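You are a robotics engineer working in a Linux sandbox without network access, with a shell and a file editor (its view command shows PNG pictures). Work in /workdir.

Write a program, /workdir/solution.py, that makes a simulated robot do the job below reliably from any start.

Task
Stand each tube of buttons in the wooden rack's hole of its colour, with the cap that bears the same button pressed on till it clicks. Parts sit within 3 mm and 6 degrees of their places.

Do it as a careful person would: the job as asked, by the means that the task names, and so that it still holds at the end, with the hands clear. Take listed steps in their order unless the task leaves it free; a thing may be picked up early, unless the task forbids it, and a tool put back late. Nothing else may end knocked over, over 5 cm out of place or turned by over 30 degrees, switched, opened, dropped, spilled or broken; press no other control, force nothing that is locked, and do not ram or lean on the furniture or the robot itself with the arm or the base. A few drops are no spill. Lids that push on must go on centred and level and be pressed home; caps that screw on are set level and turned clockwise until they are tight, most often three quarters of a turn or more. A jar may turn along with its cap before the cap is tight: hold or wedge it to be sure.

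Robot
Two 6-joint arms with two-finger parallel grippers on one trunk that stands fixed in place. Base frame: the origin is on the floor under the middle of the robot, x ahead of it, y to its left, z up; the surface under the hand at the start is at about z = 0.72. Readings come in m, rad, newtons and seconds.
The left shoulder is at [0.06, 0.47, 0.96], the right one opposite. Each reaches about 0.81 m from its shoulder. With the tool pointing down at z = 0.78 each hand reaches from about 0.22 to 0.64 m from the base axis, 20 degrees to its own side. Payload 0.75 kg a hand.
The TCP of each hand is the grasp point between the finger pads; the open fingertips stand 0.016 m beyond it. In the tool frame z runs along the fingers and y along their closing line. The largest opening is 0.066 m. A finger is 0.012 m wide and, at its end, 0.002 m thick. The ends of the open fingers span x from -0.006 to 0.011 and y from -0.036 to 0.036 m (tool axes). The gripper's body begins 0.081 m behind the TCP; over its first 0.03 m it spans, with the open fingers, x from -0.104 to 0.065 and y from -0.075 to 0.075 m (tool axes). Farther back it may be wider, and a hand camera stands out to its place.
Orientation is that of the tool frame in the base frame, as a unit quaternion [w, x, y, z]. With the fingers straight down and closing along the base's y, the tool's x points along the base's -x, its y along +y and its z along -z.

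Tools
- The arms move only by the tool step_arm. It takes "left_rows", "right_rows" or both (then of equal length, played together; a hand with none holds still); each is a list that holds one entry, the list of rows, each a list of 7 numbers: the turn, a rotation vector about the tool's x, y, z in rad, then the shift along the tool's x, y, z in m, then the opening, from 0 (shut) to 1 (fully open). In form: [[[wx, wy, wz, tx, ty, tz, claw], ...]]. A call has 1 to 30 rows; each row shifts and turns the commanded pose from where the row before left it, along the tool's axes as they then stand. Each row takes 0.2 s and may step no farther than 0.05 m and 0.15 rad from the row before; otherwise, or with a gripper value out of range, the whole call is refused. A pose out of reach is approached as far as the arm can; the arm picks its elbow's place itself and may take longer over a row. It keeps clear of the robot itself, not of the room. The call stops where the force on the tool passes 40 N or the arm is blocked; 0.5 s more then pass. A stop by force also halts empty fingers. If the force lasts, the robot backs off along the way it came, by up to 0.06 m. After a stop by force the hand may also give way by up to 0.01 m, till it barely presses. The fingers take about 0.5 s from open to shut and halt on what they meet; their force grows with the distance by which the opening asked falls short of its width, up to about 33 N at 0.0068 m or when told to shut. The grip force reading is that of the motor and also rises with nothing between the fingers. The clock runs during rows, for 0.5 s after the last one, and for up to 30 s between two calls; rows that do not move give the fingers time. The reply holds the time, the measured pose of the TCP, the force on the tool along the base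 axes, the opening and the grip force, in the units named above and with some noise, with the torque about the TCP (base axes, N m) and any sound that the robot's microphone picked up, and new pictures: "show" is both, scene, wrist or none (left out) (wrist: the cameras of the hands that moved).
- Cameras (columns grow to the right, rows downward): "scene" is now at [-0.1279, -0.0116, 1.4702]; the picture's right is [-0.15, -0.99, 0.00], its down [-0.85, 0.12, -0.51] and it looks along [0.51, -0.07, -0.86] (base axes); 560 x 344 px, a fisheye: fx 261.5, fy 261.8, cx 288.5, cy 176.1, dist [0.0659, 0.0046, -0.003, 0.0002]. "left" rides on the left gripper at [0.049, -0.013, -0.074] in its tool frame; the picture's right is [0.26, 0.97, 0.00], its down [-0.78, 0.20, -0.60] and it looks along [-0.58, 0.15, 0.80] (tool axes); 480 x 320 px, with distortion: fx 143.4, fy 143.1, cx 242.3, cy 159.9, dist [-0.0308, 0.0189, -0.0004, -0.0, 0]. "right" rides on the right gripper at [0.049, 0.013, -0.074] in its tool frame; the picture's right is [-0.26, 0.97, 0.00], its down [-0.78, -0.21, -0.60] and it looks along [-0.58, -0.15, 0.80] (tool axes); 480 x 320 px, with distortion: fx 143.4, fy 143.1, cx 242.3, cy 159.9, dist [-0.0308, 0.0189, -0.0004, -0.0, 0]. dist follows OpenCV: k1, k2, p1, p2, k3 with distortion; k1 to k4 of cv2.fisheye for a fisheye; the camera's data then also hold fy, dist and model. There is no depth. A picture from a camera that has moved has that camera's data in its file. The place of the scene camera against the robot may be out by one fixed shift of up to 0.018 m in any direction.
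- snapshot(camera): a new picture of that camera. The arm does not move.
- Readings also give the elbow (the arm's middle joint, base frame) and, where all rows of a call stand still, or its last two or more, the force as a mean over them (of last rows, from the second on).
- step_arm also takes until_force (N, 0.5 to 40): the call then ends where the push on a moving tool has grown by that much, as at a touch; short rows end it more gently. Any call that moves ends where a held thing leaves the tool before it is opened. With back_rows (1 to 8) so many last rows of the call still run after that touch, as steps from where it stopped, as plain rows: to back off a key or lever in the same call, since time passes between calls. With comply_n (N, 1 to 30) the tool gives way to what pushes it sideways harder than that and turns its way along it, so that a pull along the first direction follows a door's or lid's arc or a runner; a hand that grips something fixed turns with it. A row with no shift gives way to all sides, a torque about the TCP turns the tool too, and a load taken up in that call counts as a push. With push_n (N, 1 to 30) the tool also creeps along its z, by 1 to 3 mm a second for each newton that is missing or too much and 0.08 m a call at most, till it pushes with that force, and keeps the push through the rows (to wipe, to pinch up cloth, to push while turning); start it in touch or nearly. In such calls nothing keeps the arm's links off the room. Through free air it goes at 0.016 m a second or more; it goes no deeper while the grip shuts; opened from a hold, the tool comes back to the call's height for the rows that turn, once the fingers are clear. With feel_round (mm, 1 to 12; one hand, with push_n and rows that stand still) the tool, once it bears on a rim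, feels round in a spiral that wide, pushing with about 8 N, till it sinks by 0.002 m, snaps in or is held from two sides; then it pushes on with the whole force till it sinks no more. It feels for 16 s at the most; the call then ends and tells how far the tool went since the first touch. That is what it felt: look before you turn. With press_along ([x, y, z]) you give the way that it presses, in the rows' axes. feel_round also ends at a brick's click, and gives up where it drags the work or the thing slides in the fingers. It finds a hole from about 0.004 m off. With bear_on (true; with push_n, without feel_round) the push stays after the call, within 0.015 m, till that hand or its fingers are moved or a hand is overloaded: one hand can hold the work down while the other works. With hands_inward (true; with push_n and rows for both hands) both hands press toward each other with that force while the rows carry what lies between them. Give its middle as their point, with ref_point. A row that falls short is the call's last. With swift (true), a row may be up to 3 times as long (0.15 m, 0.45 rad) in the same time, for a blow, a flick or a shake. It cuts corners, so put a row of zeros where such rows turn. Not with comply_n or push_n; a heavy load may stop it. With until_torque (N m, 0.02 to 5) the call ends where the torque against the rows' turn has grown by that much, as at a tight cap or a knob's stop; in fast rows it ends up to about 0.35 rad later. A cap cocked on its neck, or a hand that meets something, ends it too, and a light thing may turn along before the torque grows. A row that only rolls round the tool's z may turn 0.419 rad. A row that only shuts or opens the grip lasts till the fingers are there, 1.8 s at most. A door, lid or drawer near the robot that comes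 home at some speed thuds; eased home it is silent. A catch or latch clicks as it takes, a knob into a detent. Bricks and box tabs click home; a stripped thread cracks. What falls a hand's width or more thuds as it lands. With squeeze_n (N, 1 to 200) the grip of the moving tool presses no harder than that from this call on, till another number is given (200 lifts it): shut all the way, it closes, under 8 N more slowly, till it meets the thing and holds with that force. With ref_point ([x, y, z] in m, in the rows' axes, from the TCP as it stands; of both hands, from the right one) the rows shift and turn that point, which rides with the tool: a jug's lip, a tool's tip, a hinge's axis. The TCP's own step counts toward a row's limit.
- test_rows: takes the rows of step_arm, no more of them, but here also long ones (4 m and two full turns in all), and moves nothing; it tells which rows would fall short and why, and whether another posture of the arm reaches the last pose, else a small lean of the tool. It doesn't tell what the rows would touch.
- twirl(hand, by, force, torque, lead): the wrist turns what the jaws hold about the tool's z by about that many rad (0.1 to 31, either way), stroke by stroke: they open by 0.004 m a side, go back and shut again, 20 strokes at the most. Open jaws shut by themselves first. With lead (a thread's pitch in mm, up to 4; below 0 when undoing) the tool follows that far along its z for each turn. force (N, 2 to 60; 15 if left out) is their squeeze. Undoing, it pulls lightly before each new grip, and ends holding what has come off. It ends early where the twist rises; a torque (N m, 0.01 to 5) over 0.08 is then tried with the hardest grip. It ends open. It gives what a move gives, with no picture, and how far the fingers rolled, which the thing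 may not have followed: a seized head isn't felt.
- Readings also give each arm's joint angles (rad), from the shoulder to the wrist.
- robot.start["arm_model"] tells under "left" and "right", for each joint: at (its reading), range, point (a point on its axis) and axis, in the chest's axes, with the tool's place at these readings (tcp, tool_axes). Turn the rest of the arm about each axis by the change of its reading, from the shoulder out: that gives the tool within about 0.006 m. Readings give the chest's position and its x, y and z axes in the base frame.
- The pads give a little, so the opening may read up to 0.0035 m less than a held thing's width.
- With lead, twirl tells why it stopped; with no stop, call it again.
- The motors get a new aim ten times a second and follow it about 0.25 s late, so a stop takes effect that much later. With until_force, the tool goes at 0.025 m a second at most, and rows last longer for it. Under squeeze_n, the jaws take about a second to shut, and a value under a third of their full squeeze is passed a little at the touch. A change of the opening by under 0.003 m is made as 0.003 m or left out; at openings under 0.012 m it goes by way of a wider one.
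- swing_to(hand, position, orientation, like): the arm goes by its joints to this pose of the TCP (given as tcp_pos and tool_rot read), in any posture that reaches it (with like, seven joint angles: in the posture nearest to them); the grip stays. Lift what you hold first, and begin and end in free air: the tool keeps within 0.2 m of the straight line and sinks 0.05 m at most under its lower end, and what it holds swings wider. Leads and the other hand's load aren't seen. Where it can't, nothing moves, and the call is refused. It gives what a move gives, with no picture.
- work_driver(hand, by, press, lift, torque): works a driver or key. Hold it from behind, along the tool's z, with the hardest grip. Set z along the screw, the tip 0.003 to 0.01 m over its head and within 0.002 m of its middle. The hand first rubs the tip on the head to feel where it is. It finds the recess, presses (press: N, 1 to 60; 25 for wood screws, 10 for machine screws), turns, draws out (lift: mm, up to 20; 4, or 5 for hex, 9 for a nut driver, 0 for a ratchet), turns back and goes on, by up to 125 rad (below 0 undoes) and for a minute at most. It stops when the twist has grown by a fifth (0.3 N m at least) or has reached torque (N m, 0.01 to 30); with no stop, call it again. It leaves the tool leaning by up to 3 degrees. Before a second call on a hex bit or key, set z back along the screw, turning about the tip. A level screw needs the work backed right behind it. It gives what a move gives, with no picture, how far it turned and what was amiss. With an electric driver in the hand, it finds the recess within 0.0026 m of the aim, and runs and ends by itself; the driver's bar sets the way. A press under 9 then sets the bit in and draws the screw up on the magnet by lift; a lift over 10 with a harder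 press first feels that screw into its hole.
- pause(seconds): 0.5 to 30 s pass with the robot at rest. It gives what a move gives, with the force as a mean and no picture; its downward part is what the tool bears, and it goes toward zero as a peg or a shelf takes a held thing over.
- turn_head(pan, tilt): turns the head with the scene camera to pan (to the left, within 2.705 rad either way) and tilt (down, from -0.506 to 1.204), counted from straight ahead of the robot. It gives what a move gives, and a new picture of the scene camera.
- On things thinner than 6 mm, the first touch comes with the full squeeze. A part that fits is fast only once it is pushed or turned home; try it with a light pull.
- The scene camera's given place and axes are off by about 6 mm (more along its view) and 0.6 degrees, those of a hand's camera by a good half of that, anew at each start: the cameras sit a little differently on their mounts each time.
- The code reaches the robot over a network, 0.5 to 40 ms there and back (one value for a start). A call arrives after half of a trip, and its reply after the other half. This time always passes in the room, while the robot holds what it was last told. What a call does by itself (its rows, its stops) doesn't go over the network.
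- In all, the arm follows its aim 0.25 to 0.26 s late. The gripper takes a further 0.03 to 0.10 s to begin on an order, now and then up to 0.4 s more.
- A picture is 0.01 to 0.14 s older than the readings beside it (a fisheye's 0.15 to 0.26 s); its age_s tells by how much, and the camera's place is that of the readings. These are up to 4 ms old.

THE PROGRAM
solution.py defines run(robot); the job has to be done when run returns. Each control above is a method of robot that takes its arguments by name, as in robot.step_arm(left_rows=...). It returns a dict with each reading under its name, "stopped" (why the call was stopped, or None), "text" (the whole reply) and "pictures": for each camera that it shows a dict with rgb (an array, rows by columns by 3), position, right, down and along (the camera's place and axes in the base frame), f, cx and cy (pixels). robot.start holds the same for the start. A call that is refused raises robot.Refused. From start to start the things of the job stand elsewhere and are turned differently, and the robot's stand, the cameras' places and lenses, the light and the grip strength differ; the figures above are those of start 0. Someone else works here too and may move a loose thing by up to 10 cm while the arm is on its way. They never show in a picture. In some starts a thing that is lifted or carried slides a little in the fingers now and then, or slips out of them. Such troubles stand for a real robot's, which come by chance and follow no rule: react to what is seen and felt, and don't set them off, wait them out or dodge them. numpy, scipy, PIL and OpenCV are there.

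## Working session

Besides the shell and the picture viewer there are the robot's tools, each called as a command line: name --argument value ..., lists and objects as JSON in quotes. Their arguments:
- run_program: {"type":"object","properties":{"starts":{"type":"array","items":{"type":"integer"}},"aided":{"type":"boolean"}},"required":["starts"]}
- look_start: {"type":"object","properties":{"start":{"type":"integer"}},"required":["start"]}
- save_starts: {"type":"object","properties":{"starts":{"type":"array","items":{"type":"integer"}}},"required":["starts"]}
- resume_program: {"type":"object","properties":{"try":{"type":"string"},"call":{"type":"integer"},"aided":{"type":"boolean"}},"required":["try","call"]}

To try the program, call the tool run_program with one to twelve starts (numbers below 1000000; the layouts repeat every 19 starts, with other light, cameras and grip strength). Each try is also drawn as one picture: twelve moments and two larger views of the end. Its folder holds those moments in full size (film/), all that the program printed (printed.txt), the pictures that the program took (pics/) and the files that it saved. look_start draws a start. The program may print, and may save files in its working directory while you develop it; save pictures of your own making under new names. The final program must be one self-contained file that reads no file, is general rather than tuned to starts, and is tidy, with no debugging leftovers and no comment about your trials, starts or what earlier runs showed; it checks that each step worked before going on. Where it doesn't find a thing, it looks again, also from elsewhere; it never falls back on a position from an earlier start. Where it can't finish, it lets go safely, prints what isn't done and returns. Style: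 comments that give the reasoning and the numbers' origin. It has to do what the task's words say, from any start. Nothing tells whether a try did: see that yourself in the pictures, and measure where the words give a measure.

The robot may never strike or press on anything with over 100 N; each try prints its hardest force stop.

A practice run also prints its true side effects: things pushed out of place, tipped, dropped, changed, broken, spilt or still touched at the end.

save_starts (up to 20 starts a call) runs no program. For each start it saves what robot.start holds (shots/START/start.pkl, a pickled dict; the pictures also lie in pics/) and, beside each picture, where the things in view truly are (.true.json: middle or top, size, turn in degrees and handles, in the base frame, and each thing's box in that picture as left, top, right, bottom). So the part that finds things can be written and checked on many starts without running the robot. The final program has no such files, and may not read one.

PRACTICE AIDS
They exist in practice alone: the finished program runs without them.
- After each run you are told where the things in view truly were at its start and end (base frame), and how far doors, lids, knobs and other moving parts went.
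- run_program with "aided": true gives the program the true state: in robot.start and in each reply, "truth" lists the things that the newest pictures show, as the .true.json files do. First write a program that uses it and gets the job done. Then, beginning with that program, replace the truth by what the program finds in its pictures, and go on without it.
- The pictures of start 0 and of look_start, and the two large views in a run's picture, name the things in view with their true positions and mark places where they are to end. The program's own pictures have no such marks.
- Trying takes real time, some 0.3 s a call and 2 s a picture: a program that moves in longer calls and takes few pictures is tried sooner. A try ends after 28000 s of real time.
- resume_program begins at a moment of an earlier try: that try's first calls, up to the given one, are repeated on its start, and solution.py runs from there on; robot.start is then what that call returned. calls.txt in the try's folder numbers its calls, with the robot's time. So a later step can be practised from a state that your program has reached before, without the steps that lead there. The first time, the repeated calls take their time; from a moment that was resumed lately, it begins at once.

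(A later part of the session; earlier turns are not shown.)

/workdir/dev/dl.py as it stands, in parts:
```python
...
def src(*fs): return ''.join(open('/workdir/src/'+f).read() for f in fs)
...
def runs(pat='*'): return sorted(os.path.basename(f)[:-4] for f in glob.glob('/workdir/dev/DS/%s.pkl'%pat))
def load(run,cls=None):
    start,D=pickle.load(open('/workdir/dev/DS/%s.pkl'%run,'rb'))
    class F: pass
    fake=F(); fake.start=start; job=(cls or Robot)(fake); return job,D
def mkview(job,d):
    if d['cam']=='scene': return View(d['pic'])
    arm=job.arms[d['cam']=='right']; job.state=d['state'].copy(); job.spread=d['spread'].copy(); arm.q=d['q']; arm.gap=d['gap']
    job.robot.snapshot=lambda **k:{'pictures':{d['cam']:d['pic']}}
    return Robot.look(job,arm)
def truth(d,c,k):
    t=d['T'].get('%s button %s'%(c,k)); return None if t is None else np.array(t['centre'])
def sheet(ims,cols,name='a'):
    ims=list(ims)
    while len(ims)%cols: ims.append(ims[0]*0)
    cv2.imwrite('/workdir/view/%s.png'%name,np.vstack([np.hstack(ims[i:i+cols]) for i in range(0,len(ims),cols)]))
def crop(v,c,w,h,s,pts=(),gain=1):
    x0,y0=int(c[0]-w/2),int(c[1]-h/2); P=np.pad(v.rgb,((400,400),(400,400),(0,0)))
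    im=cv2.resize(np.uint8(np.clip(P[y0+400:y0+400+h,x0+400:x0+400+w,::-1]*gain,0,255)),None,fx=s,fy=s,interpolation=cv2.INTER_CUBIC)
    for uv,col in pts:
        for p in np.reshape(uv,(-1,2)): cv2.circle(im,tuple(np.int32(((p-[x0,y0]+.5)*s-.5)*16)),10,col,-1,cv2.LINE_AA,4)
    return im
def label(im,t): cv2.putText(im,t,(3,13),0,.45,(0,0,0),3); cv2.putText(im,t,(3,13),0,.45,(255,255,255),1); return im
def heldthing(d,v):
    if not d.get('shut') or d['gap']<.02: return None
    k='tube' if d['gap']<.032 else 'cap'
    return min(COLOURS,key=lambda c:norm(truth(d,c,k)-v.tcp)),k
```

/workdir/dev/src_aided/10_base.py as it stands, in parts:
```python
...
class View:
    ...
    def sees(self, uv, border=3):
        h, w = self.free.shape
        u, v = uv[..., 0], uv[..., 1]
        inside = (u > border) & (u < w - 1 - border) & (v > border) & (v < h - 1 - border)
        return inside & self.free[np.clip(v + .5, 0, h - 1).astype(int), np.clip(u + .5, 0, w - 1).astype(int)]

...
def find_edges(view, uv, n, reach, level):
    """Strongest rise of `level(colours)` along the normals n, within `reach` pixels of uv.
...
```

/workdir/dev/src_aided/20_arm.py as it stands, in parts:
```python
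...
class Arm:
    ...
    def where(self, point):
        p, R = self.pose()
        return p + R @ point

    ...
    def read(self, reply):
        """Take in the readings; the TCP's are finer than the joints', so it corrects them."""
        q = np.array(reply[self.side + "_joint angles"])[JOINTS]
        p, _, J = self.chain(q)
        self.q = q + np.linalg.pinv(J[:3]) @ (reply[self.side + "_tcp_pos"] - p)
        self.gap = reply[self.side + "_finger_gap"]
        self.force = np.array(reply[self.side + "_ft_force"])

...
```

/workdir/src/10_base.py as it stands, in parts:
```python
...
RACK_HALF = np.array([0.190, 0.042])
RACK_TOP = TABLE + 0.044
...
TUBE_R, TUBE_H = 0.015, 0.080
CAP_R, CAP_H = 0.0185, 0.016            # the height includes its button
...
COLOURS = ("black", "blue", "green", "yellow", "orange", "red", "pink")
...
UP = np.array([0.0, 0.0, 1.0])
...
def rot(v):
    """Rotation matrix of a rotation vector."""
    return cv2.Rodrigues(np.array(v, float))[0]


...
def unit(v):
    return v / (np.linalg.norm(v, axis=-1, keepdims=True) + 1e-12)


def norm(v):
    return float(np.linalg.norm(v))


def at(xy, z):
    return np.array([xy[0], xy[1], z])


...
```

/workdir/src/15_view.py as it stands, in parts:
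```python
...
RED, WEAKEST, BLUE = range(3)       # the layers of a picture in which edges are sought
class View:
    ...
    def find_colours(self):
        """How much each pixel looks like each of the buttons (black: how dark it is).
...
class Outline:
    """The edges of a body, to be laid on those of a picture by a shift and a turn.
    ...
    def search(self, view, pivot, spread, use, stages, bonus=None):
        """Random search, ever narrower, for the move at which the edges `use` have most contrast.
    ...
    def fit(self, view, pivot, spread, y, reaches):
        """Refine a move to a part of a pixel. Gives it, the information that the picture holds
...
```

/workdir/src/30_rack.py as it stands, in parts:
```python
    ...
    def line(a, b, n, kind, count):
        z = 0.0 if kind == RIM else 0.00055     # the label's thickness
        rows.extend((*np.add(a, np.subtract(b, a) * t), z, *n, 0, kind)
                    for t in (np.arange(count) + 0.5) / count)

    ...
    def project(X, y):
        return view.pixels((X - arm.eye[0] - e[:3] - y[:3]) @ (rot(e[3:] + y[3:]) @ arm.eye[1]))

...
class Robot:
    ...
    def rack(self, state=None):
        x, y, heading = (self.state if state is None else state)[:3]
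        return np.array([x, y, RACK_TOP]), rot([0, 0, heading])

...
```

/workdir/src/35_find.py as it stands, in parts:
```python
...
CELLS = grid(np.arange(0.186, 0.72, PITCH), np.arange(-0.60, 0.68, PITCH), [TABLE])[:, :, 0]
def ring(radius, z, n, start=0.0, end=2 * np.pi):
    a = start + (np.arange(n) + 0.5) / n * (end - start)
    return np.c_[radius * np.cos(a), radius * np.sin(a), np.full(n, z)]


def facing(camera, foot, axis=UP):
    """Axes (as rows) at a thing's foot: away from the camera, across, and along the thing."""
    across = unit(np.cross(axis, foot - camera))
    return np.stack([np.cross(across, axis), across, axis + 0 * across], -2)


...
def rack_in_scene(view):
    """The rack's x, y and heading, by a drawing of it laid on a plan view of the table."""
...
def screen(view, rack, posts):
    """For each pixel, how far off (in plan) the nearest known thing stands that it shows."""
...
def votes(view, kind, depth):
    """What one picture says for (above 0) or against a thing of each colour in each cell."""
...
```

```bash
cd /workdir && cat > dev/t2.py <<'E'
exec(open('dev/dl.py').read()); exec(src('35_find.py'))
def peak(m): i=np.unravel_index(m.argmax(),m.shape); return CELLS[i][:2],m[i]
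for run in runs()[int(sys.argv[1])::2]:
    job,D=load(run); vs=[mkview(job,d) for d in D[:15]]; t0=time.time()
    v=vs[0]; r=rack_in_scene(v); o,Q=job.rack(); M=Q@rot([0,0,-r[2]]); v.c=o+M@(v.c-at(r,RACK_TOP)); v.R=M@v.R; v.find_colours()
    posts=[]; line=[]; t0=time.time()
    for kind in ('tube','cap'):
        V=[votes(v,kind,screen(v,(o,Q),posts)) for v in vs]; S=sum(V)
        for k,c in enumerate(COLOURS):
            xy,s=peak(S[...,k]); t=truth(D[14],c,kind); far=np.linalg.norm(CELLS[...,:2]-t[:2],axis=-1)>.03; xy2,s2=peak(np.where(far,S[...,k],-9))
            sc=np.where(far,-9,V[0][...,k]).max(); sc2=np.where(far,V[0][...,k],-9).max()
            line.append('%s %.0f %.1f/%.1f(%.1f/%.1f)'%(c[:3],norm(xy-t[:2])*1e3,s,s2,sc,sc2))
            if kind=='tube': posts.append([*xy,TUBE_R,.8])
    print(run,'%.0fs'%(time.time()-t0),'\n  T',' '.join(line[:7]),'\n  C',' '.join(line[7:]),flush=True)
E
export OMP_NUM_THREADS=1 OPENBLAS_NUM_THREADS=1; python3 dev/t2.py 0 > /tmp/a & python3 dev/t2.py 1 > /tmp/b; wait; cat /tmp/a /tmp/b
```

```text
011_start0 4s 
  T bla 2 3.5/1.4(0.8/0.6) blu 3 2.0/0.3(0.7/0.3) gre 1 1.9/0.1(0.6/-0.0) yel 1 2.4/0.2(0.6/0.3) ora 2 1.4/1.0(0.7/0.4) red 3 2.0/0.3(0.6/0.1) pin 7 3.9/0.0(0.6/-0.0) 
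  C bla 6 4.0/3.2(0.7/0.8) blu 222 3.2/3.2(0.8/0.5) gre 2 2.8/2.1(0.7/0.5) yel 7 3.0/2.6(0.7/0.5) ora 2 3.8/2.2(0.6/0.6) red 2 4.2/1.5(0.5/0.4) pin 1 3.7/2.4(0.8/0.5)
012_start1 3s 
  T bla 4 2.6/0.8(0.8/0.2) blu 3 3.0/0.6(0.8/0.3) gre 3 2.3/0.0(0.3/-0.0) yel 2 2.5/0.3(0.6/0.2) ora 2 1.9/1.0(0.7/0.0) red 6 1.6/0.0(0.3/0.1) pin 2 2.8/0.0(0.7/-0.0) 
  C bla 312 3.7/3.7(0.8/0.8) blu 175 3.3/3.3(0.6/0.5) gre 4 3.2/2.1(0.6/0.5) yel 1 4.4/2.3(0.7/0.4) ora 4 2.1/2.0(0.7/0.5) red 4 2.3/1.5(0.5/0.4) pin 2 3.1/2.0(0.7/0.6)
012_start17 3s 
  T bla 4 3.2/0.8(0.8/0.5) blu 7 2.0/0.3(0.6/0.4) gre 4 2.1/0.0(0.2/0.2) yel 4 1.7/0.3(0.6/0.1) ora 3 2.6/0.8(0.7/0.5) red 4 2.5/0.2(0.4/0.1) pin 1 1.4/0.0(0.3/-0.0) 
  C bla 366 3.7/3.7(0.8/0.8) blu 6 3.6/3.5(0.8/0.5) gre 2 5.2/1.7(0.8/0.5) yel 1 3.1/2.6(0.7/0.5) ora 2 2.3/1.8(0.6/0.5) red 2 2.3/1.5(0.6/0.4) pin 1 3.9/1.2(0.7/0.4)
012_start3 3s 
  T bla 3 4.0/0.5(0.8/0.3) blu 11 1.5/0.2(0.6/0.2) gre 5 2.0/0.0(0.4/-0.0) yel 1 1.8/0.3(0.7/0.1) ora 3 3.2/0.8(0.4/0.6) red 4 1.7/0.4(0.5/0.1) pin 4 2.2/0.0(0.6/0.0) 
  C bla 2 3.9/3.8(0.8/0.8) blu 3 3.1/3.1(0.7/0.5) gre 2 2.7/2.2(0.5/0.5) yel 3 3.0/2.2(0.7/0.5) ora 6 3.5/2.9(0.7/0.5) red 2 3.3/1.9(0.6/0.5) pin 4 4.2/1.7(0.8/0.5)
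012_start5 4s 
  T bla 11 3.3/1.4(0.8/0.5) blu 3 1.2/0.4(0.7/0.3) gre 10 0.6/0.0(0.2/-0.0) yel 4 3.1/0.4(0.6/0.1) ora 4 2.5/1.0(0.7/0.6) red 2 2.2/0.2(0.5/0.1) pin 3 0.9/0.0(0.4/-0.0) 
  C bla 589 3.4/3.4(0.8/0.8) blu 288 3.3/3.3(0.8/0.5) gre 3 1.8/1.8(0.4/0.5) yel 0 3.7/2.3(0.7/0.5) ora 4 2.9/2.5(0.6/0.5) red 3 4.6/2.0(0.7/0.4) pin 3 3.4/1.1(0.8/0.5)
011_start10 4s 
  T bla 4 2.3/0.9(-0.0/0.3) blu 5 1.8/1.4(0.8/0.8) gre 3 0.9/0.1(0.8/-0.0) yel 1 2.1/0.6(0.7/0.3) ora 297 0.9/0.9(0.5/0.1) red 6 1.9/1.0(0.5/0.3) pin 4 3.7/0.3(0.5/0.8) 
  C bla 79 3.8/3.8(0.7/0.8) blu 392 3.8/3.8(-0.0/0.6) gre 3 3.2/2.7(-0.0/0.6) yel 270 2.4/2.4(0.6/0.5) ora 3 3.1/3.0(-0.0/0.8) red 409 2.2/2.2(0.8/0.5) pin 4 5.0/2.5(0.8/0.6)
012_start11 3s 
  T bla 9 2.7/1.2(0.8/0.3) blu 3 1.8/0.3(0.5/0.4) gre 339 1.7/1.7(0.0/0.7) yel 8 1.0/0.4(0.4/0.2) ora 6 1.3/1.1(0.5/0.3) red 4 5.5/0.5(0.4/0.7) pin 4 1.1/0.2(0.7/0.1) 
  C bla 315 5.4/5.4(-0.0/0.7) blu 367 4.6/4.6(0.7/0.8) gre 199 3.4/3.4(-0.0/0.6) yel 1 5.4/2.4(0.7/0.4) ora 1 3.3/3.2(-0.0/0.6) red 1 5.8/2.6(0.7/0.5) pin 224 2.3/2.3(0.6/0.4)
012_start2 4s 
  T bla 5 1.9/0.7(0.8/0.3) blu 6 3.6/0.3(0.7/0.4) gre 6 2.5/0.1(0.6/-0.0) yel 4 4.4/0.5(0.5/0.4) ora 4 1.8/0.9(0.7/0.2) red 7 1.5/0.0(0.6/0.2) pin 8 1.8/0.1(0.5/-0.0) 
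  C bla 2 5.1/3.1(0.8/0.8) blu 311 4.5/4.5(-0.0/0.6) gre 3 3.2/2.5(0.7/0.5) yel 270 2.6/2.6(0.7/0.4) ora 1 2.4/2.2(0.6/0.4) red 2 2.1/2.1(0.8/0.5) pin 2 4.3/2.3(0.8/0.5)
012_start4 4s 
  T bla 3 2.0/0.6(0.6/0.4) blu 7 1.8/0.2(0.7/0.3) gre 4 1.8/0.0(0.6/-0.0) yel 4 1.1/0.4(0.8/0.1) ora 4 1.5/0.8(0.4/0.3) red 4 1.8/0.0(0.5/0.1) pin 5 2.4/0.0(0.6/0.0) 
  C bla 268 3.6/3.6(0.8/0.7) blu 188 3.5/3.5(0.6/0.6) gre 8 2.5/2.1(0.7/0.5) yel 4 3.3/2.6(0.7/0.6) ora 2 3.9/2.0(0.7/0.4) red 4 3.3/1.5(0.7/0.4) pin 4 2.2/1.5(0.8/0.5)
012_start7 3s 
  T bla 5 3.3/1.4(0.8/0.3) blu 6 2.7/0.3(0.7/0.3) gre 3 3.7/0.0(0.4/0.2) yel 4 2.5/0.3(0.7/0.1) ora 3 2.6/1.1(0.5/0.1) red 2 2.9/0.0(0.7/0.1) pin 4 2.5/0.0(0.7/0.0) 
  C bla 260 3.0/3.0(0.6/0.7) blu 226 3.6/3.6(0.8/0.6) gre 2 2.9/2.1(0.7/0.4) yel 1 2.6/2.2(0.7/0.5) ora 2 3.4/2.7(0.6/0.5) red 3 3.0/2.2(0.6/0.5) pin 2 2.6/2.0(0.7/0.5)
```

```bash
cd /workdir && python3 - <<'E'
s=open('dev/t2.py').read()
s=s.replace("S=sum(V)","ins=(np.abs((CELLS-o)@Q)[...,:2]<RACK_HALF+.012).all(-1); V=[np.where(ins[...,None],-1,x) for x in V]; S=sum(V)")
s=s.replace("            if kind=='tube': posts","            if s2>.45*s: line[-1]+='@%.2f,%.2f'%tuple(xy2)\n            else: line[-1]=line[-1][:line[-1].index('(')]\n            if kind=='tube': posts")
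s=s.replace("print(run,","print(run,o[:2],")
open('dev/t2.py','w').write(s)
E
export OMP_NUM_THREADS=1 OPENBLAS_NUM_THREADS=1; python3 dev/t2.py 0 > /tmp/a & python3 dev/t2.py 1 > /tmp/b; wait; cat /tmp/a /tmp/b
```

```text
011_start0 [0.55 0.03] 3s 
  T bla 2 3.5/1.4 blu 3 2.0/0.3 gre 1 1.9/0.1 yel 1 2.4/0.2 ora 2 1.4/0.3 red 3 2.0/0.3 pin 7 3.9/0.0 
  C bla 6 4.0/3.2(0.7/0.8)@0.69,-0.12 blu 222 3.2/3.2(0.8/0.5)@0.62,-0.21 gre 2 2.8/1.1 yel 7 3.0/1.5(0.7/0.5)@0.50,0.37 ora 2 3.8/1.9(0.6/0.6)@0.40,0.35 red 2 4.2/1.0 pin 1 3.7/2.4(0.8/0.5)@0.46,0.07
012_start1 [ 0.51 -0.02] 4s 
  T bla 4 2.6/0.8 blu 3 3.0/0.6 gre 3 2.3/0.0 yel 2 2.5/0.3 ora 2 1.9/0.0 red 6 1.6/0.0 pin 2 2.8/0.0 
  C bla 312 3.7/3.7(0.8/0.6)@0.64,-0.17 blu 175 3.3/3.3(0.6/0.5)@0.57,-0.26 gre 4 3.2/1.7(0.6/0.2)@0.41,0.15 yel 1 4.4/1.7 ora 4 2.1/2.0(0.7/0.5)@0.58,-0.32 red 4 2.3/0.7 pin 2 3.1/2.0(0.7/0.6)@0.42,0.32
012_start17 [0.53 0.04] 3s 
  T bla 4 3.2/0.8 blu 7 2.0/0.3 gre 4 2.1/0.0 yel 4 1.7/0.3 ora 3 2.6/0.2 red 4 2.5/0.2 pin 1 1.4/0.0 
  C bla 366 3.7/3.7(0.8/0.8)@0.45,0.20 blu 6 3.6/3.5(0.8/0.5)@0.62,-0.21 gre 2 5.2/1.7 yel 1 3.1/1.6(0.7/0.5)@0.50,0.36 ora 2 2.3/1.8(0.6/0.5)@0.63,-0.27 red 2 2.3/1.5(0.6/0.2)@0.41,0.08 pin 1 3.9/0.9
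012_start3 [ 0.56 -0.08] 3s 
  T bla 3 4.0/0.5 blu 11 1.5/0.2 gre 5 2.0/0.0 yel 1 1.8/0.3 ora 3 3.2/0.1 red 4 1.7/0.4 pin 4 2.2/0.0 
  C bla 2 3.9/3.8(0.8/0.8)@0.65,-0.16 blu 3 3.1/3.1(0.7/0.4)@0.62,-0.31 gre 2 2.7/0.7 yel 3 3.0/1.0 ora 6 3.5/2.9(0.7/0.5)@0.63,-0.37 red 2 3.3/1.2 pin 4 4.2/1.3
012_start5 [0.54 0.02] 4s 
  T bla 11 3.3/1.4 blu 3 1.2/0.4 gre 10 0.6/0.0 yel 4 3.1/0.4 ora 4 2.5/0.3 red 2 2.2/0.2 pin 3 0.9/0.0 
  C bla 589 3.4/3.4(0.8/0.8)@0.45,0.29 blu 288 3.3/3.3(0.8/0.5)@0.61,-0.21 gre 3 1.8/0.7 yel 0 3.7/2.3(0.7/0.5)@0.43,0.15 ora 4 2.9/2.5(0.6/0.5)@0.63,-0.27 red 3 4.6/2.0 pin 3 3.4/1.0
011_start10 [ 0.39 -0.1 ] 3s 
  T bla 4 2.3/0.9 blu 5 1.8/0.4 gre 3 0.9/0.1 yel 1 2.1/0.6 ora 11 0.9/0.1 red 6 1.9/1.0(0.5/0.3)@0.47,-0.00 pin 4 3.7/0.3 
  C bla 79 3.8/3.8(0.7/0.7)@0.48,-0.37 blu 392 3.8/3.8(-0.0/0.6)@0.47,-0.31 gre 3 3.2/0.2 yel 0 2.3/1.4(0.6/0.5)@0.39,0.26 ora 3 3.1/3.0(-0.0/0.6)@0.48,-0.37 red 408 2.2/2.2(0.8/0.4)@0.47,-0.01 pin 4 5.0/2.5(0.8/0.3)@0.48,-0.01
012_start11 [0.39 0.12] 3s 
  T bla 9 2.7/1.2 blu 3 1.8/0.2 gre 4 0.9/0.1 yel 8 1.0/0.4 ora 6 1.3/0.0 red 4 5.5/0.5 pin 4 1.1/0.0 
  C bla 315 5.4/5.4(-0.0/0.7)@0.54,-0.02 blu 367 4.6/4.6(0.7/0.8)@0.47,-0.11 gre 2 6.3/0.6 yel 1 5.4/0.8 ora 1 3.3/3.2(-0.0/0.6)@0.48,-0.17 red 1 5.8/2.2 pin 2 2.1/0.2
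012_start2 [0.45 0.02] 4s 
  T bla 5 1.9/0.7 blu 6 3.6/0.3 gre 6 2.5/0.1 yel 4 4.4/0.4 ora 4 1.8/0.3 red 7 1.5/0.0 pin 8 1.8/0.1 
  C bla 2 5.1/3.1(0.8/0.6)@0.56,-0.09 blu 311 4.5/4.5(-0.0/0.6)@0.52,-0.21 gre 3 3.2/1.4 yel 3 2.6/2.5(0.7/0.3)@0.53,0.12 ora 1 2.4/2.2(0.6/0.4)@0.54,-0.27 red 2 2.1/1.2(0.8/0.5)@0.35,0.30 pin 2 4.3/1.4
012_start4 [ 0.51 -0.02] 4s 
  T bla 3 2.0/0.6 blu 7 1.8/0.2 gre 4 1.8/0.0 yel 4 1.1/0.3 ora 4 1.5/0.1 red 4 1.8/0.0 pin 5 2.4/0.0 
  C bla 268 3.6/3.6(0.8/0.7)@0.61,-0.15 blu 188 3.5/3.5(0.6/0.5)@0.57,-0.26 gre 8 2.5/1.2(0.7/0.4)@0.32,0.01 yel 4 3.3/1.1 ora 2 3.9/2.0(0.7/0.4)@0.59,-0.32 red 4 3.3/1.2 pin 4 2.2/1.4(0.8/0.4)@0.46,0.40
012_start7 [ 0.51 -0.03] 3s 
  T bla 5 3.3/1.4 blu 6 2.7/0.3 gre 3 3.7/0.0 yel 4 2.5/0.3 ora 3 2.6/0.0 red 2 2.9/0.0 pin 4 2.5/0.0 
  C bla 260 3.0/3.0(0.6/0.6)@0.61,-0.15 blu 226 3.6/3.6(0.8/0.6)@0.56,-0.26 gre 2 2.9/1.4(0.7/0.3)@0.44,0.05 yel 1 2.6/2.1(0.7/0.5)@0.40,0.26 ora 2 3.4/2.7(0.6/0.5)@0.58,-0.32 red 3 3.0/2.2(0.6/0.5)@0.44,0.34 pin 2 2.6/2.0(0.7/0.5)@0.49,0.25
```

```bash
cd /workdir && cat > dev/v3.py <<'E'
exec(open('dev/dl.py').read())
ims=[]
for run,P in (('012_start11',(.54,-.02)),('012_start11',(.47,-.11)),('012_start11',(.48,-.17)),('012_start4',(.61,-.15)),('012_start4',None),('011_start10',(.48,-.37))):
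    job,D=load(run); vs=[mkview(job,d) for d in D[1:15]]
    X=at(P if P else truth(D[14],'black','cap'),.735); vs=sorted([v for v in vs if v.sees(v.project(X),8)],key=lambda v:norm(v.c-X))[:7]
    row=[label(crop(v,v.project(X),44,36,5),'%.2f'%norm(v.c-X)) for v in vs]; ims+=row+[row[0]*0]*(7-len(row))
sheet(ims,7)
E
python3 dev/v3.py
```

```text
(no output)
```

View /workdir/view/a.png

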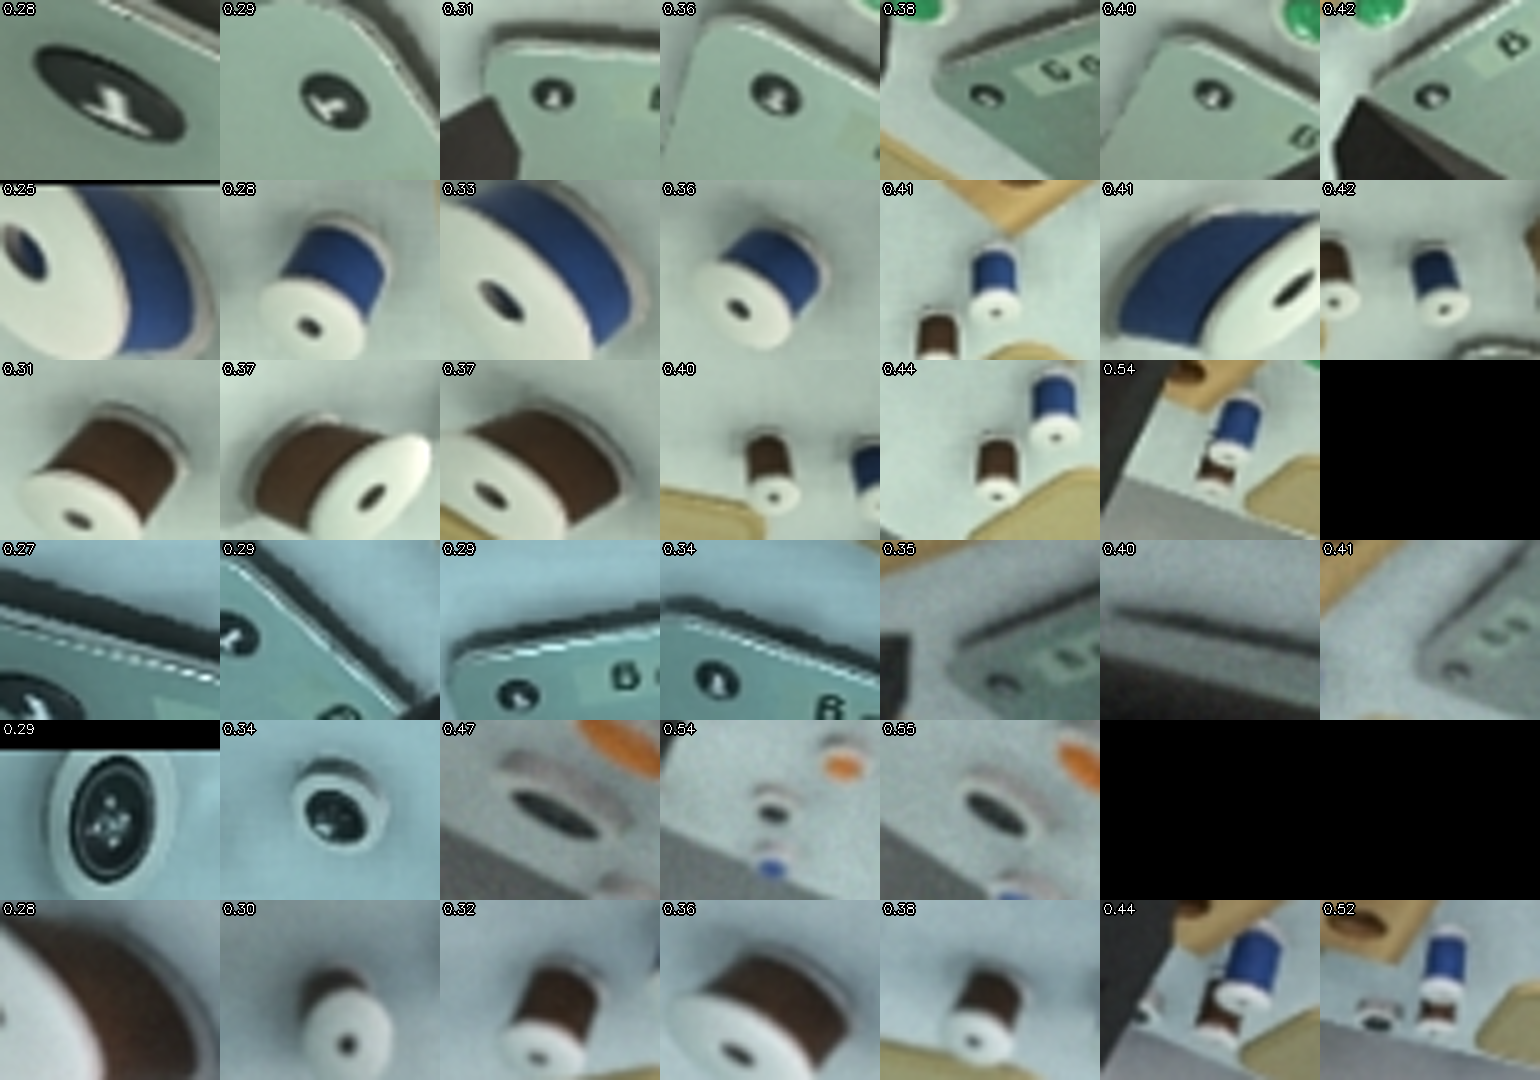

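```bash
cd /workdir && cat > dev/c4.py <<'E'
exec(open('dev/dl.py').read()); exec(src('35_find.py'))
P=np.pi
# name, kind, radius, z, arc centre (0 far, pi near, pi/2 side), polarity (+1 lighter outside)
G=[('bfar','cap',.0117,.0157,0,1),('bnear','cap',.0117,.0143,P,1),('bside','cap',.0117,.015,P/2,1),('foot','cap',.018,0,P,-1),('foot+','cap',.018,0,P,1),('footside','cap',.018,.004,P/2,-1),('topnear','cap',.0178,.0135,P,-1),('topside','cap',.0178,.0135,P/2,-1),('topfar','cap',.0178,.0135,0,-1),('topfar+','cap',.0178,.0135,0,1),
('bfar','tube',.0117,.0785,0,1),('bside','tube',.0117,.078,P/2,1),('rimnear','tube',.0142,.080,P,1),('rimfar','tube',.015,.08,0,-1),('rimfar+','tube',.015,.08,0,1),('foot','tube',.015,0,P,-1),('foot+','tube',.015,0,P,1),('bfoot','tube',.0117,.003,P,1),('side','tube',.015,.02,None,-1),('side+','tube',.015,.02,None,1),('bside','tube',.012,.03,None,1)]
acc={}
for run in runs():
    job,D=load(run)
    for d in D:
        if d['cam']=='scene' or d['n']<8: continue
        v=mkview(job,d); h=heldthing(d,v)
        for c in COLOURS:
          for gi,(name,kind,r,z,a0,pol) in enumerate(G):
            t=truth(d,c,kind); H=CAP_H if kind=='cap' else TUBE_H; nm='%s button %s'%(c,kind)
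            if t is None or nm not in d['now'] or d['T'][nm]['tilt']>0: continue
            stand=abs(t[2]-.72-H/2)<.001
            if not stand and h!=(c,kind): continue
            foot=t-H/2*UP
            if norm(foot+z*UP-v.c)>.18 or norm((v.project(t)-[240,120])/[1,1.3])>90: continue
            A=facing(v.c,foot); dist=norm((foot-v.c)[:2])
            if dist<.025: continue
            if a0 is None: a=np.array([1,-1])*(P/2+np.arcsin(r/dist))
            else: a=np.array([1,-1])*(a0 if 0<a0<3 else a0+.25)
            N=np.c_[np.cos(a),np.sin(a),0*a]; X=foot+(r*N+z*UP)@A; T=(np.cross(UP,N) if a0 is not None else UP+0*N)@A; N=N@A
            uv=v.project(X); n=unit(v.project(X+1e-4*T)-uv)[:,::-1]*[1,-1]; sc=((v.project(X+1e-4*N)-uv)*n).sum(1)*10; n*=np.sign(sc)[:,None]; sc=np.abs(sc)
            e,con=find_edges(v.layers,1,uv,n*pol,2.5); k=v.sees(uv)
            for j in np.nonzero(k)[0]: acc.setdefault((gi,stand),[]).append((((e-uv)*n).sum(1)[j]/sc[j],con[j],dist/(v.c[2]-X[j,2]),sc[j]))
for gi,g in enumerate(G):
    s='%-5s%-9s'%(g[1],g[0])
    for stand in (True,False):
        a=np.array(acc.get((gi,stand),[[0,0,0,1]])); k=a[:,1]>4; b=a[k]
        if len(b)<10: s+=' | few'; continue
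        lo=b[:,2]<np.median(b[:,2]); m=lambda x:np.median(x); mad=1.48*m(np.abs(b[:,0]-m(b[:,0])))
        s+=' | n%4d f%.2f con%3.0f off %5.2f(tan%.1f) %5.2f(tan%.1f) sd %.2f'%(len(a),k.mean(),m(b[:,1]),m(b[lo,0]),m(b[lo,2]),m(b[~lo,0]),m(b[~lo,2]),mad)
    print(s)
E
python3 dev/c4.py
```

```text
cap  bfar      | n 541 f0.98 con 62 off  0.49(tan0.8)  0.36(tan1.5) sd 0.92 | n 212 f0.98 con 59 off  0.06(tan0.9) -0.02(tan1.7) sd 1.02
cap  bnear     | n 552 f0.95 con 41 off -0.20(tan0.8)  0.56(tan1.5) sd 1.05 | n 212 f0.93 con 33 off  0.24(tan0.9)  1.02(tan1.6) sd 1.05
cap  bside     | n 519 f0.93 con 44 off  0.35(tan0.8)  0.25(tan1.5) sd 0.66 | n 161 f0.91 con 39 off  0.23(tan0.9)  0.23(tan1.7) sd 0.68
cap  foot      | n 549 f0.63 con 13 off -0.18(tan0.6) -0.34(tan1.1) sd 0.90 | n 212 f0.80 con 30 off  0.32(tan0.7)  0.66(tan1.2) sd 0.59
cap  foot+     | n 549 f0.55 con 11 off  0.61(tan0.6)  0.35(tan1.3) sd 1.17 | n 212 f0.41 con 12 off -0.16(tan0.7) -0.08(tan1.4) sd 1.34
cap  footside  | n 407 f0.71 con 23 off  1.03(tan0.6)  0.23(tan1.1) sd 0.96 | few
cap  topnear   | n 558 f0.73 con 17 off  0.62(tan0.7)  1.36(tan1.5) sd 0.89 | n 212 f0.17 con  8 off  1.12(tan0.9)  1.41(tan1.7) sd 0.62
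cap  topside   | n 385 f0.72 con 17 off  0.40(tan0.7)  0.29(tan1.2) sd 0.74 | few
cap  topfar    | n 538 f0.44 con 11 off -0.32(tan0.6)  0.19(tan1.4) sd 1.34 | n 212 f0.48 con 16 off  0.04(tan0.9)  0.94(tan1.6) sd 1.86
cap  topfar+   | n 538 f0.57 con 60 off -1.82(tan1.0) -1.34(tan1.7) sd 1.63 | n 212 f0.73 con 58 off -1.05(tan0.9) -1.73(tan1.7) sd 1.53
tube bfar      | n 728 f0.98 con 82 off -0.26(tan0.7)  0.45(tan1.8) sd 1.14 | n 160 f0.97 con 79 off  0.56(tan1.2)  1.30(tan2.5) sd 1.58
tube bside     | n 639 f0.92 con 74 off  0.43(tan0.6)  0.26(tan1.6) sd 0.89 | n  50 f0.86 con 76 off  0.99(tan1.2)  0.56(tan2.1) sd 0.51
tube rimnear   | n 743 f0.90 con 31 off -0.10(tan0.7) -0.43(tan1.7) sd 0.88 | n 160 f0.82 con 33 off -0.75(tan1.2) -0.86(tan2.5) sd 1.19
tube rimfar    | n 728 f0.62 con 12 off -0.69(tan0.7)  0.12(tan2.0) sd 2.21 | n 160 f0.64 con 16 off  0.16(tan1.2)  0.08(tan2.7) sd 1.44
tube rimfar+   | n 728 f0.45 con 11 off -0.70(tan0.8) -1.67(tan2.0) sd 1.81 | n 160 f0.42 con 30 off  0.25(tan1.2) -3.87(tan3.5) sd 3.28
tube foot      | n 482 f0.78 con 15 off -0.16(tan0.4) -0.42(tan0.6) sd 0.75 | n 160 f0.75 con 33 off -0.54(tan0.5) -0.62(tan0.7) sd 0.68
tube foot+     | n 482 f0.67 con  9 off -0.50(tan0.5) -0.19(tan0.7) sd 1.46 | n 160 f0.47 con  7 off  0.44(tan0.5)  0.24(tan0.8) sd 1.15
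tube bfoot     | n 509 f0.80 con 13 off  0.54(tan0.5)  0.24(tan0.7) sd 0.95 | n 160 f0.89 con 22 off  0.15(tan0.5)  0.10(tan0.8) sd 0.82
tube side      | n 552 f0.92 con 24 off  0.01(tan0.5)  0.12(tan0.8) sd 0.54 | n 160 f0.82 con 25 off -0.13(tan0.5) -0.04(tan0.9) sd 0.53
tube side+     | n 552 f0.46 con 33 off -1.76(tan0.5) -1.51(tan0.7) sd 0.48 | n 160 f0.41 con 32 off -1.65(tan0.5) -1.17(tan0.8) sd 0.53
tube bside     | n 570 f0.92 con 40 off  0.77(tan0.6)  0.59(tan0.9) sd 0.75 | n 158 f0.93 con 42 off  0.66(tan0.6)  0.54(tan1.0) sd 0.65
```

```bash
cd /workdir && cat >> src/35_find.py <<'E'


# The edges of a cap and a tube, as measured in pictures of them. An arc on the far side (0) or
# the near one (pi), or the two flanks (None); radius; heights; whether the inside is the lighter.
# A tube's clear wall shows, faintly, against its own shadow and anything dark.
EDGES = {
    "cap": [(0, 0.0120, [0.0155], False), (np.pi, 0.0116, [0.0139], False),      # the button
            (np.pi, 0.0182, [0.0130], True), (np.pi, 0.0182, [0.0], True), (None, 0.0183, [0.002, 0.012], True)],
    "tube": [(0, 0.0119, [0.0788], False), (np.pi, 0.0142, [0.0802], False),     # top button, rim
             (np.pi, 0.0121, [0.0032], False), (None, 0.0125, [0.008, 0.07], False),     # the stack
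             (np.pi, 0.0147, [0.0], True), (None, 0.0150, [0.003, 0.05], True)]}         # the wall


def fit_thing(view, kind, foot, axis, pivot, spread):
    """Foot and axis of a tube or a cap near the given ones, and the share of each edge that is seen.

    `spread` is the covariance of its shift and its turn about the pivot."""
    A = facing(view.c, foot, axis)
    rows, off = [], abs((foot - view.c) @ A[0])
    for group, (side, radius, heights, lighter) in enumerate(EDGES[kind]):
        flank = np.pi / 2 + np.arcsin(min(radius / off, 0.9))    # where the line of sight grazes it
        if side is None:
            X = np.vstack([ring(radius, z, 2, -2 * flank, 2 * flank) for z in np.linspace(*heights, 8)])
        else:
            half = flank if side == 0 else np.pi - flank if lighter or kind == "cap" else 0.9
            X = ring(radius, heights[0], 18 if side == 0 else 14, side - half, side + half)
        N = unit(X * [1, 1, 0])
        T = UP + 0 * N if side is None else np.cross(UP, N)
        rows += [(*x, *t, *n, lighter, group) for x, t, n in zip(X, T, N)]
    rows = np.array(rows)
    X, T, N, lighter, group = foot + rows[:, :3] @ A, rows[:, 3:6] @ A, rows[:, 6:9] @ A, rows[:, 9] > 0, rows[:, 10].astype(int)
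    slack, scatter = 0.3 * np.eye(6)[group], np.where(lighter, 0.6, 0.5)
    if kind == "tube":      # each button lies off the middle by about a millimetre
        millimetre = np.linalg.norm(view.project(X + 0.001 * N) - view.project(X), axis=1)
        slack = np.c_[slack, *(rows[:, 6:8] * (millimetre * (group == k))[:, None] for k in (0, 2))]
        scatter = np.where(group == 3, 1.1 * millimetre, scatter)
    outline = Outline(X, T, N * np.where(lighter, -1, 1)[:, None], WEAKEST, np.where(lighter, 4, 8), scatter, 0, slack)
    step = 1.3 * norm(foot - view.c) / view.lens["f"]
    y = outline.search(view, pivot, spread, ~lighter, [(1.3, 1500, 1.5 * step), (0.5, 400, 1.2 * step), (0.2, 400, step)])
    y, info, seen, found = outline.fit(view, pivot, spread, y, (2.5, 1.8, 1.3))
    view.outline, view.info = outline, info  # DEV
    shares = np.bincount(group, found) / np.maximum(np.bincount(group, seen), 0.5 * np.bincount(group))
    return pivot + y[:3] + rot(y[3:]) @ (foot - pivot), rot(y[3:]) @ axis, shares
E
cat > dev/t3.py <<'E'
exec(open('dev/dl.py').read()); exec(src('35_find.py'))
rng=np.random.default_rng(0); R=[]
for run in runs()[int(sys.argv[1])::2]:
    job,D=load(run)
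    for j,d in enumerate(D[:-3]):
        if d['cam']=='scene' or d['n']<8 or d['shut']: continue
        st=[k for k in (1,2,3) if D[j+k].get('shut')]
        if not st or D[j-1].get('shut'): continue
        h=heldthing(D[j+st[0]],mkview(job,D[j+st[0]]))
        if not h: continue
        v=mkview(job,d); c,kind=h; H=CAP_H if kind=='cap' else TUBE_H; t=truth(d,*h)-H/2*UP
        if abs(t[2]-.72)>.002: continue
        s=[0,.002,.003,.005][st[0]]; f0=at(t[:2]+rng.normal(size=2)*s,.72); t0=time.time()
        f,ax,sh=fit_thing(v,kind,f0,UP,f0,np.diag([s*1.3,s*1.3,.001,.003,.003,.003])**2)
        A=facing(v.c,t); e=A@(f-t)*1e3; R.append((run,d['i'],c,kind,st[0],e,sh,time.time()-t0))
pickle.dump(R,open('/tmp/t3_%s.pkl'%sys.argv[1],'wb'))
E
cat > dev/t3s.py <<'E'
import pickle,numpy as np
np.set_printoptions(precision=2,suppress=True,linewidth=200)
R=sum([pickle.load(open('/tmp/t3_%d.pkl'%i,'rb')) for i in (0,1)],[])
for kind in ('tube','cap'):
    for st in (3,2,1):
        r=[x for x in R if x[3]==kind and x[4]==st]; e=np.array([x[5] for x in r]); sh=np.array([x[6] for x in r])
        print(kind,st,len(r),'mean',e.mean(0),'sd',e.std(0),'max',np.abs(e).max(0),'shares',sh.mean(0),'min',np.sort(sh[:,:2].mean(1))[:4],np.sort(sh.mean(1))[:4])
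for x in R:
    if np.linalg.norm(x[5][:2])>2.5: print(*x[:7])
print(np.mean([x[7] for x in R]))
E
export OMP_NUM_THREADS=1 OPENBLAS_NUM_THREADS=1; python3 dev/t3.py 0 & python3 dev/t3.py 1; wait; python3 dev/t3s.py
```

```text
tube 3 70 mean [-0.22 -0.28  0.02] sd [0.85 0.58 0.27] max [4.14 1.92 0.87] shares [0.91 0.78 0.63 0.91 0.72 0.88] min [0.25 0.61 0.62 0.63] [0.32 0.33 0.37 0.43]
tube 2 89 mean [-0.21 -0.2   0.1 ] sd [0.69 0.56 0.42] max [2.09 1.69 2.11] shares [0.9  0.8  0.62 0.92 0.86 0.91] min [0.57 0.59 0.64 0.71] [0.49 0.5  0.51 0.61]
tube 1 89 mean [-0.25 -0.14 -0.  ] sd [0.73 0.57 0.73] max [1.95 1.47 3.02] shares [0.87 0.71 0.6  0.85 0.8  0.81] min [0.17 0.17 0.27 0.32] [0.36 0.44 0.45 0.46]
cap 3 44 mean [ 0.13 -0.41 -0.06] sd [0.73 0.71 0.3 ] max [1.62 2.1  0.73] shares [0.92 0.9  0.81 0.42 0.9 ] min [0.54 0.56 0.7  0.75] [0.39 0.65 0.68 0.69]
cap 2 82 mean [-0.   -0.25  0.21] sd [0.85 0.72 0.47] max [2.29 2.2  1.41] shares [0.91 0.81 0.69 0.52 0.76] min [0.65 0.67 0.69 0.75] [0.49 0.53 0.53 0.56]
cap 1 82 mean [ 0.1  -0.2   0.04] sd [0.82 0.72 0.45] max [2.37 2.26 0.96] shares [0.91 0.77 0.56 0.51 0.54] min [0.54 0.58 0.62 0.66] [0.42 0.47 0.51 0.51]
012_start3 137 pink tube 3 [-1.87 -1.85  0.16] [0.89 0.79 0.86 0.81 1.   1.  ]
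012_start3 140 pink tube 2 [-2.09 -1.42  0.46] [0.94 0.79 0.86 0.88 1.   0.81]
012_start3 237 blue tube 3 [ 2.15 -1.68 -0.47] [1.   0.21 0.   0.75 0.   0.  ]
012_start3 351 red cap 2 [ 2.18 -1.98  0.37] [1.   0.86 0.86 0.64 1.  ]
012_start3 358 red cap 1 [ 2.37 -2.06 -0.34] [0.94 0.79 0.85 0.29 0.38]
012_start3 559 green cap 1 [ 1.28 -2.26 -0.47] [0.94 0.86 1.   0.   0.2 ]
012_start5 63 yellow tube 3 [-4.14 -0.75 -0.51] [0.28 0.21 0.   0.91 0.   0.5 ]
0.0330605219330704
```

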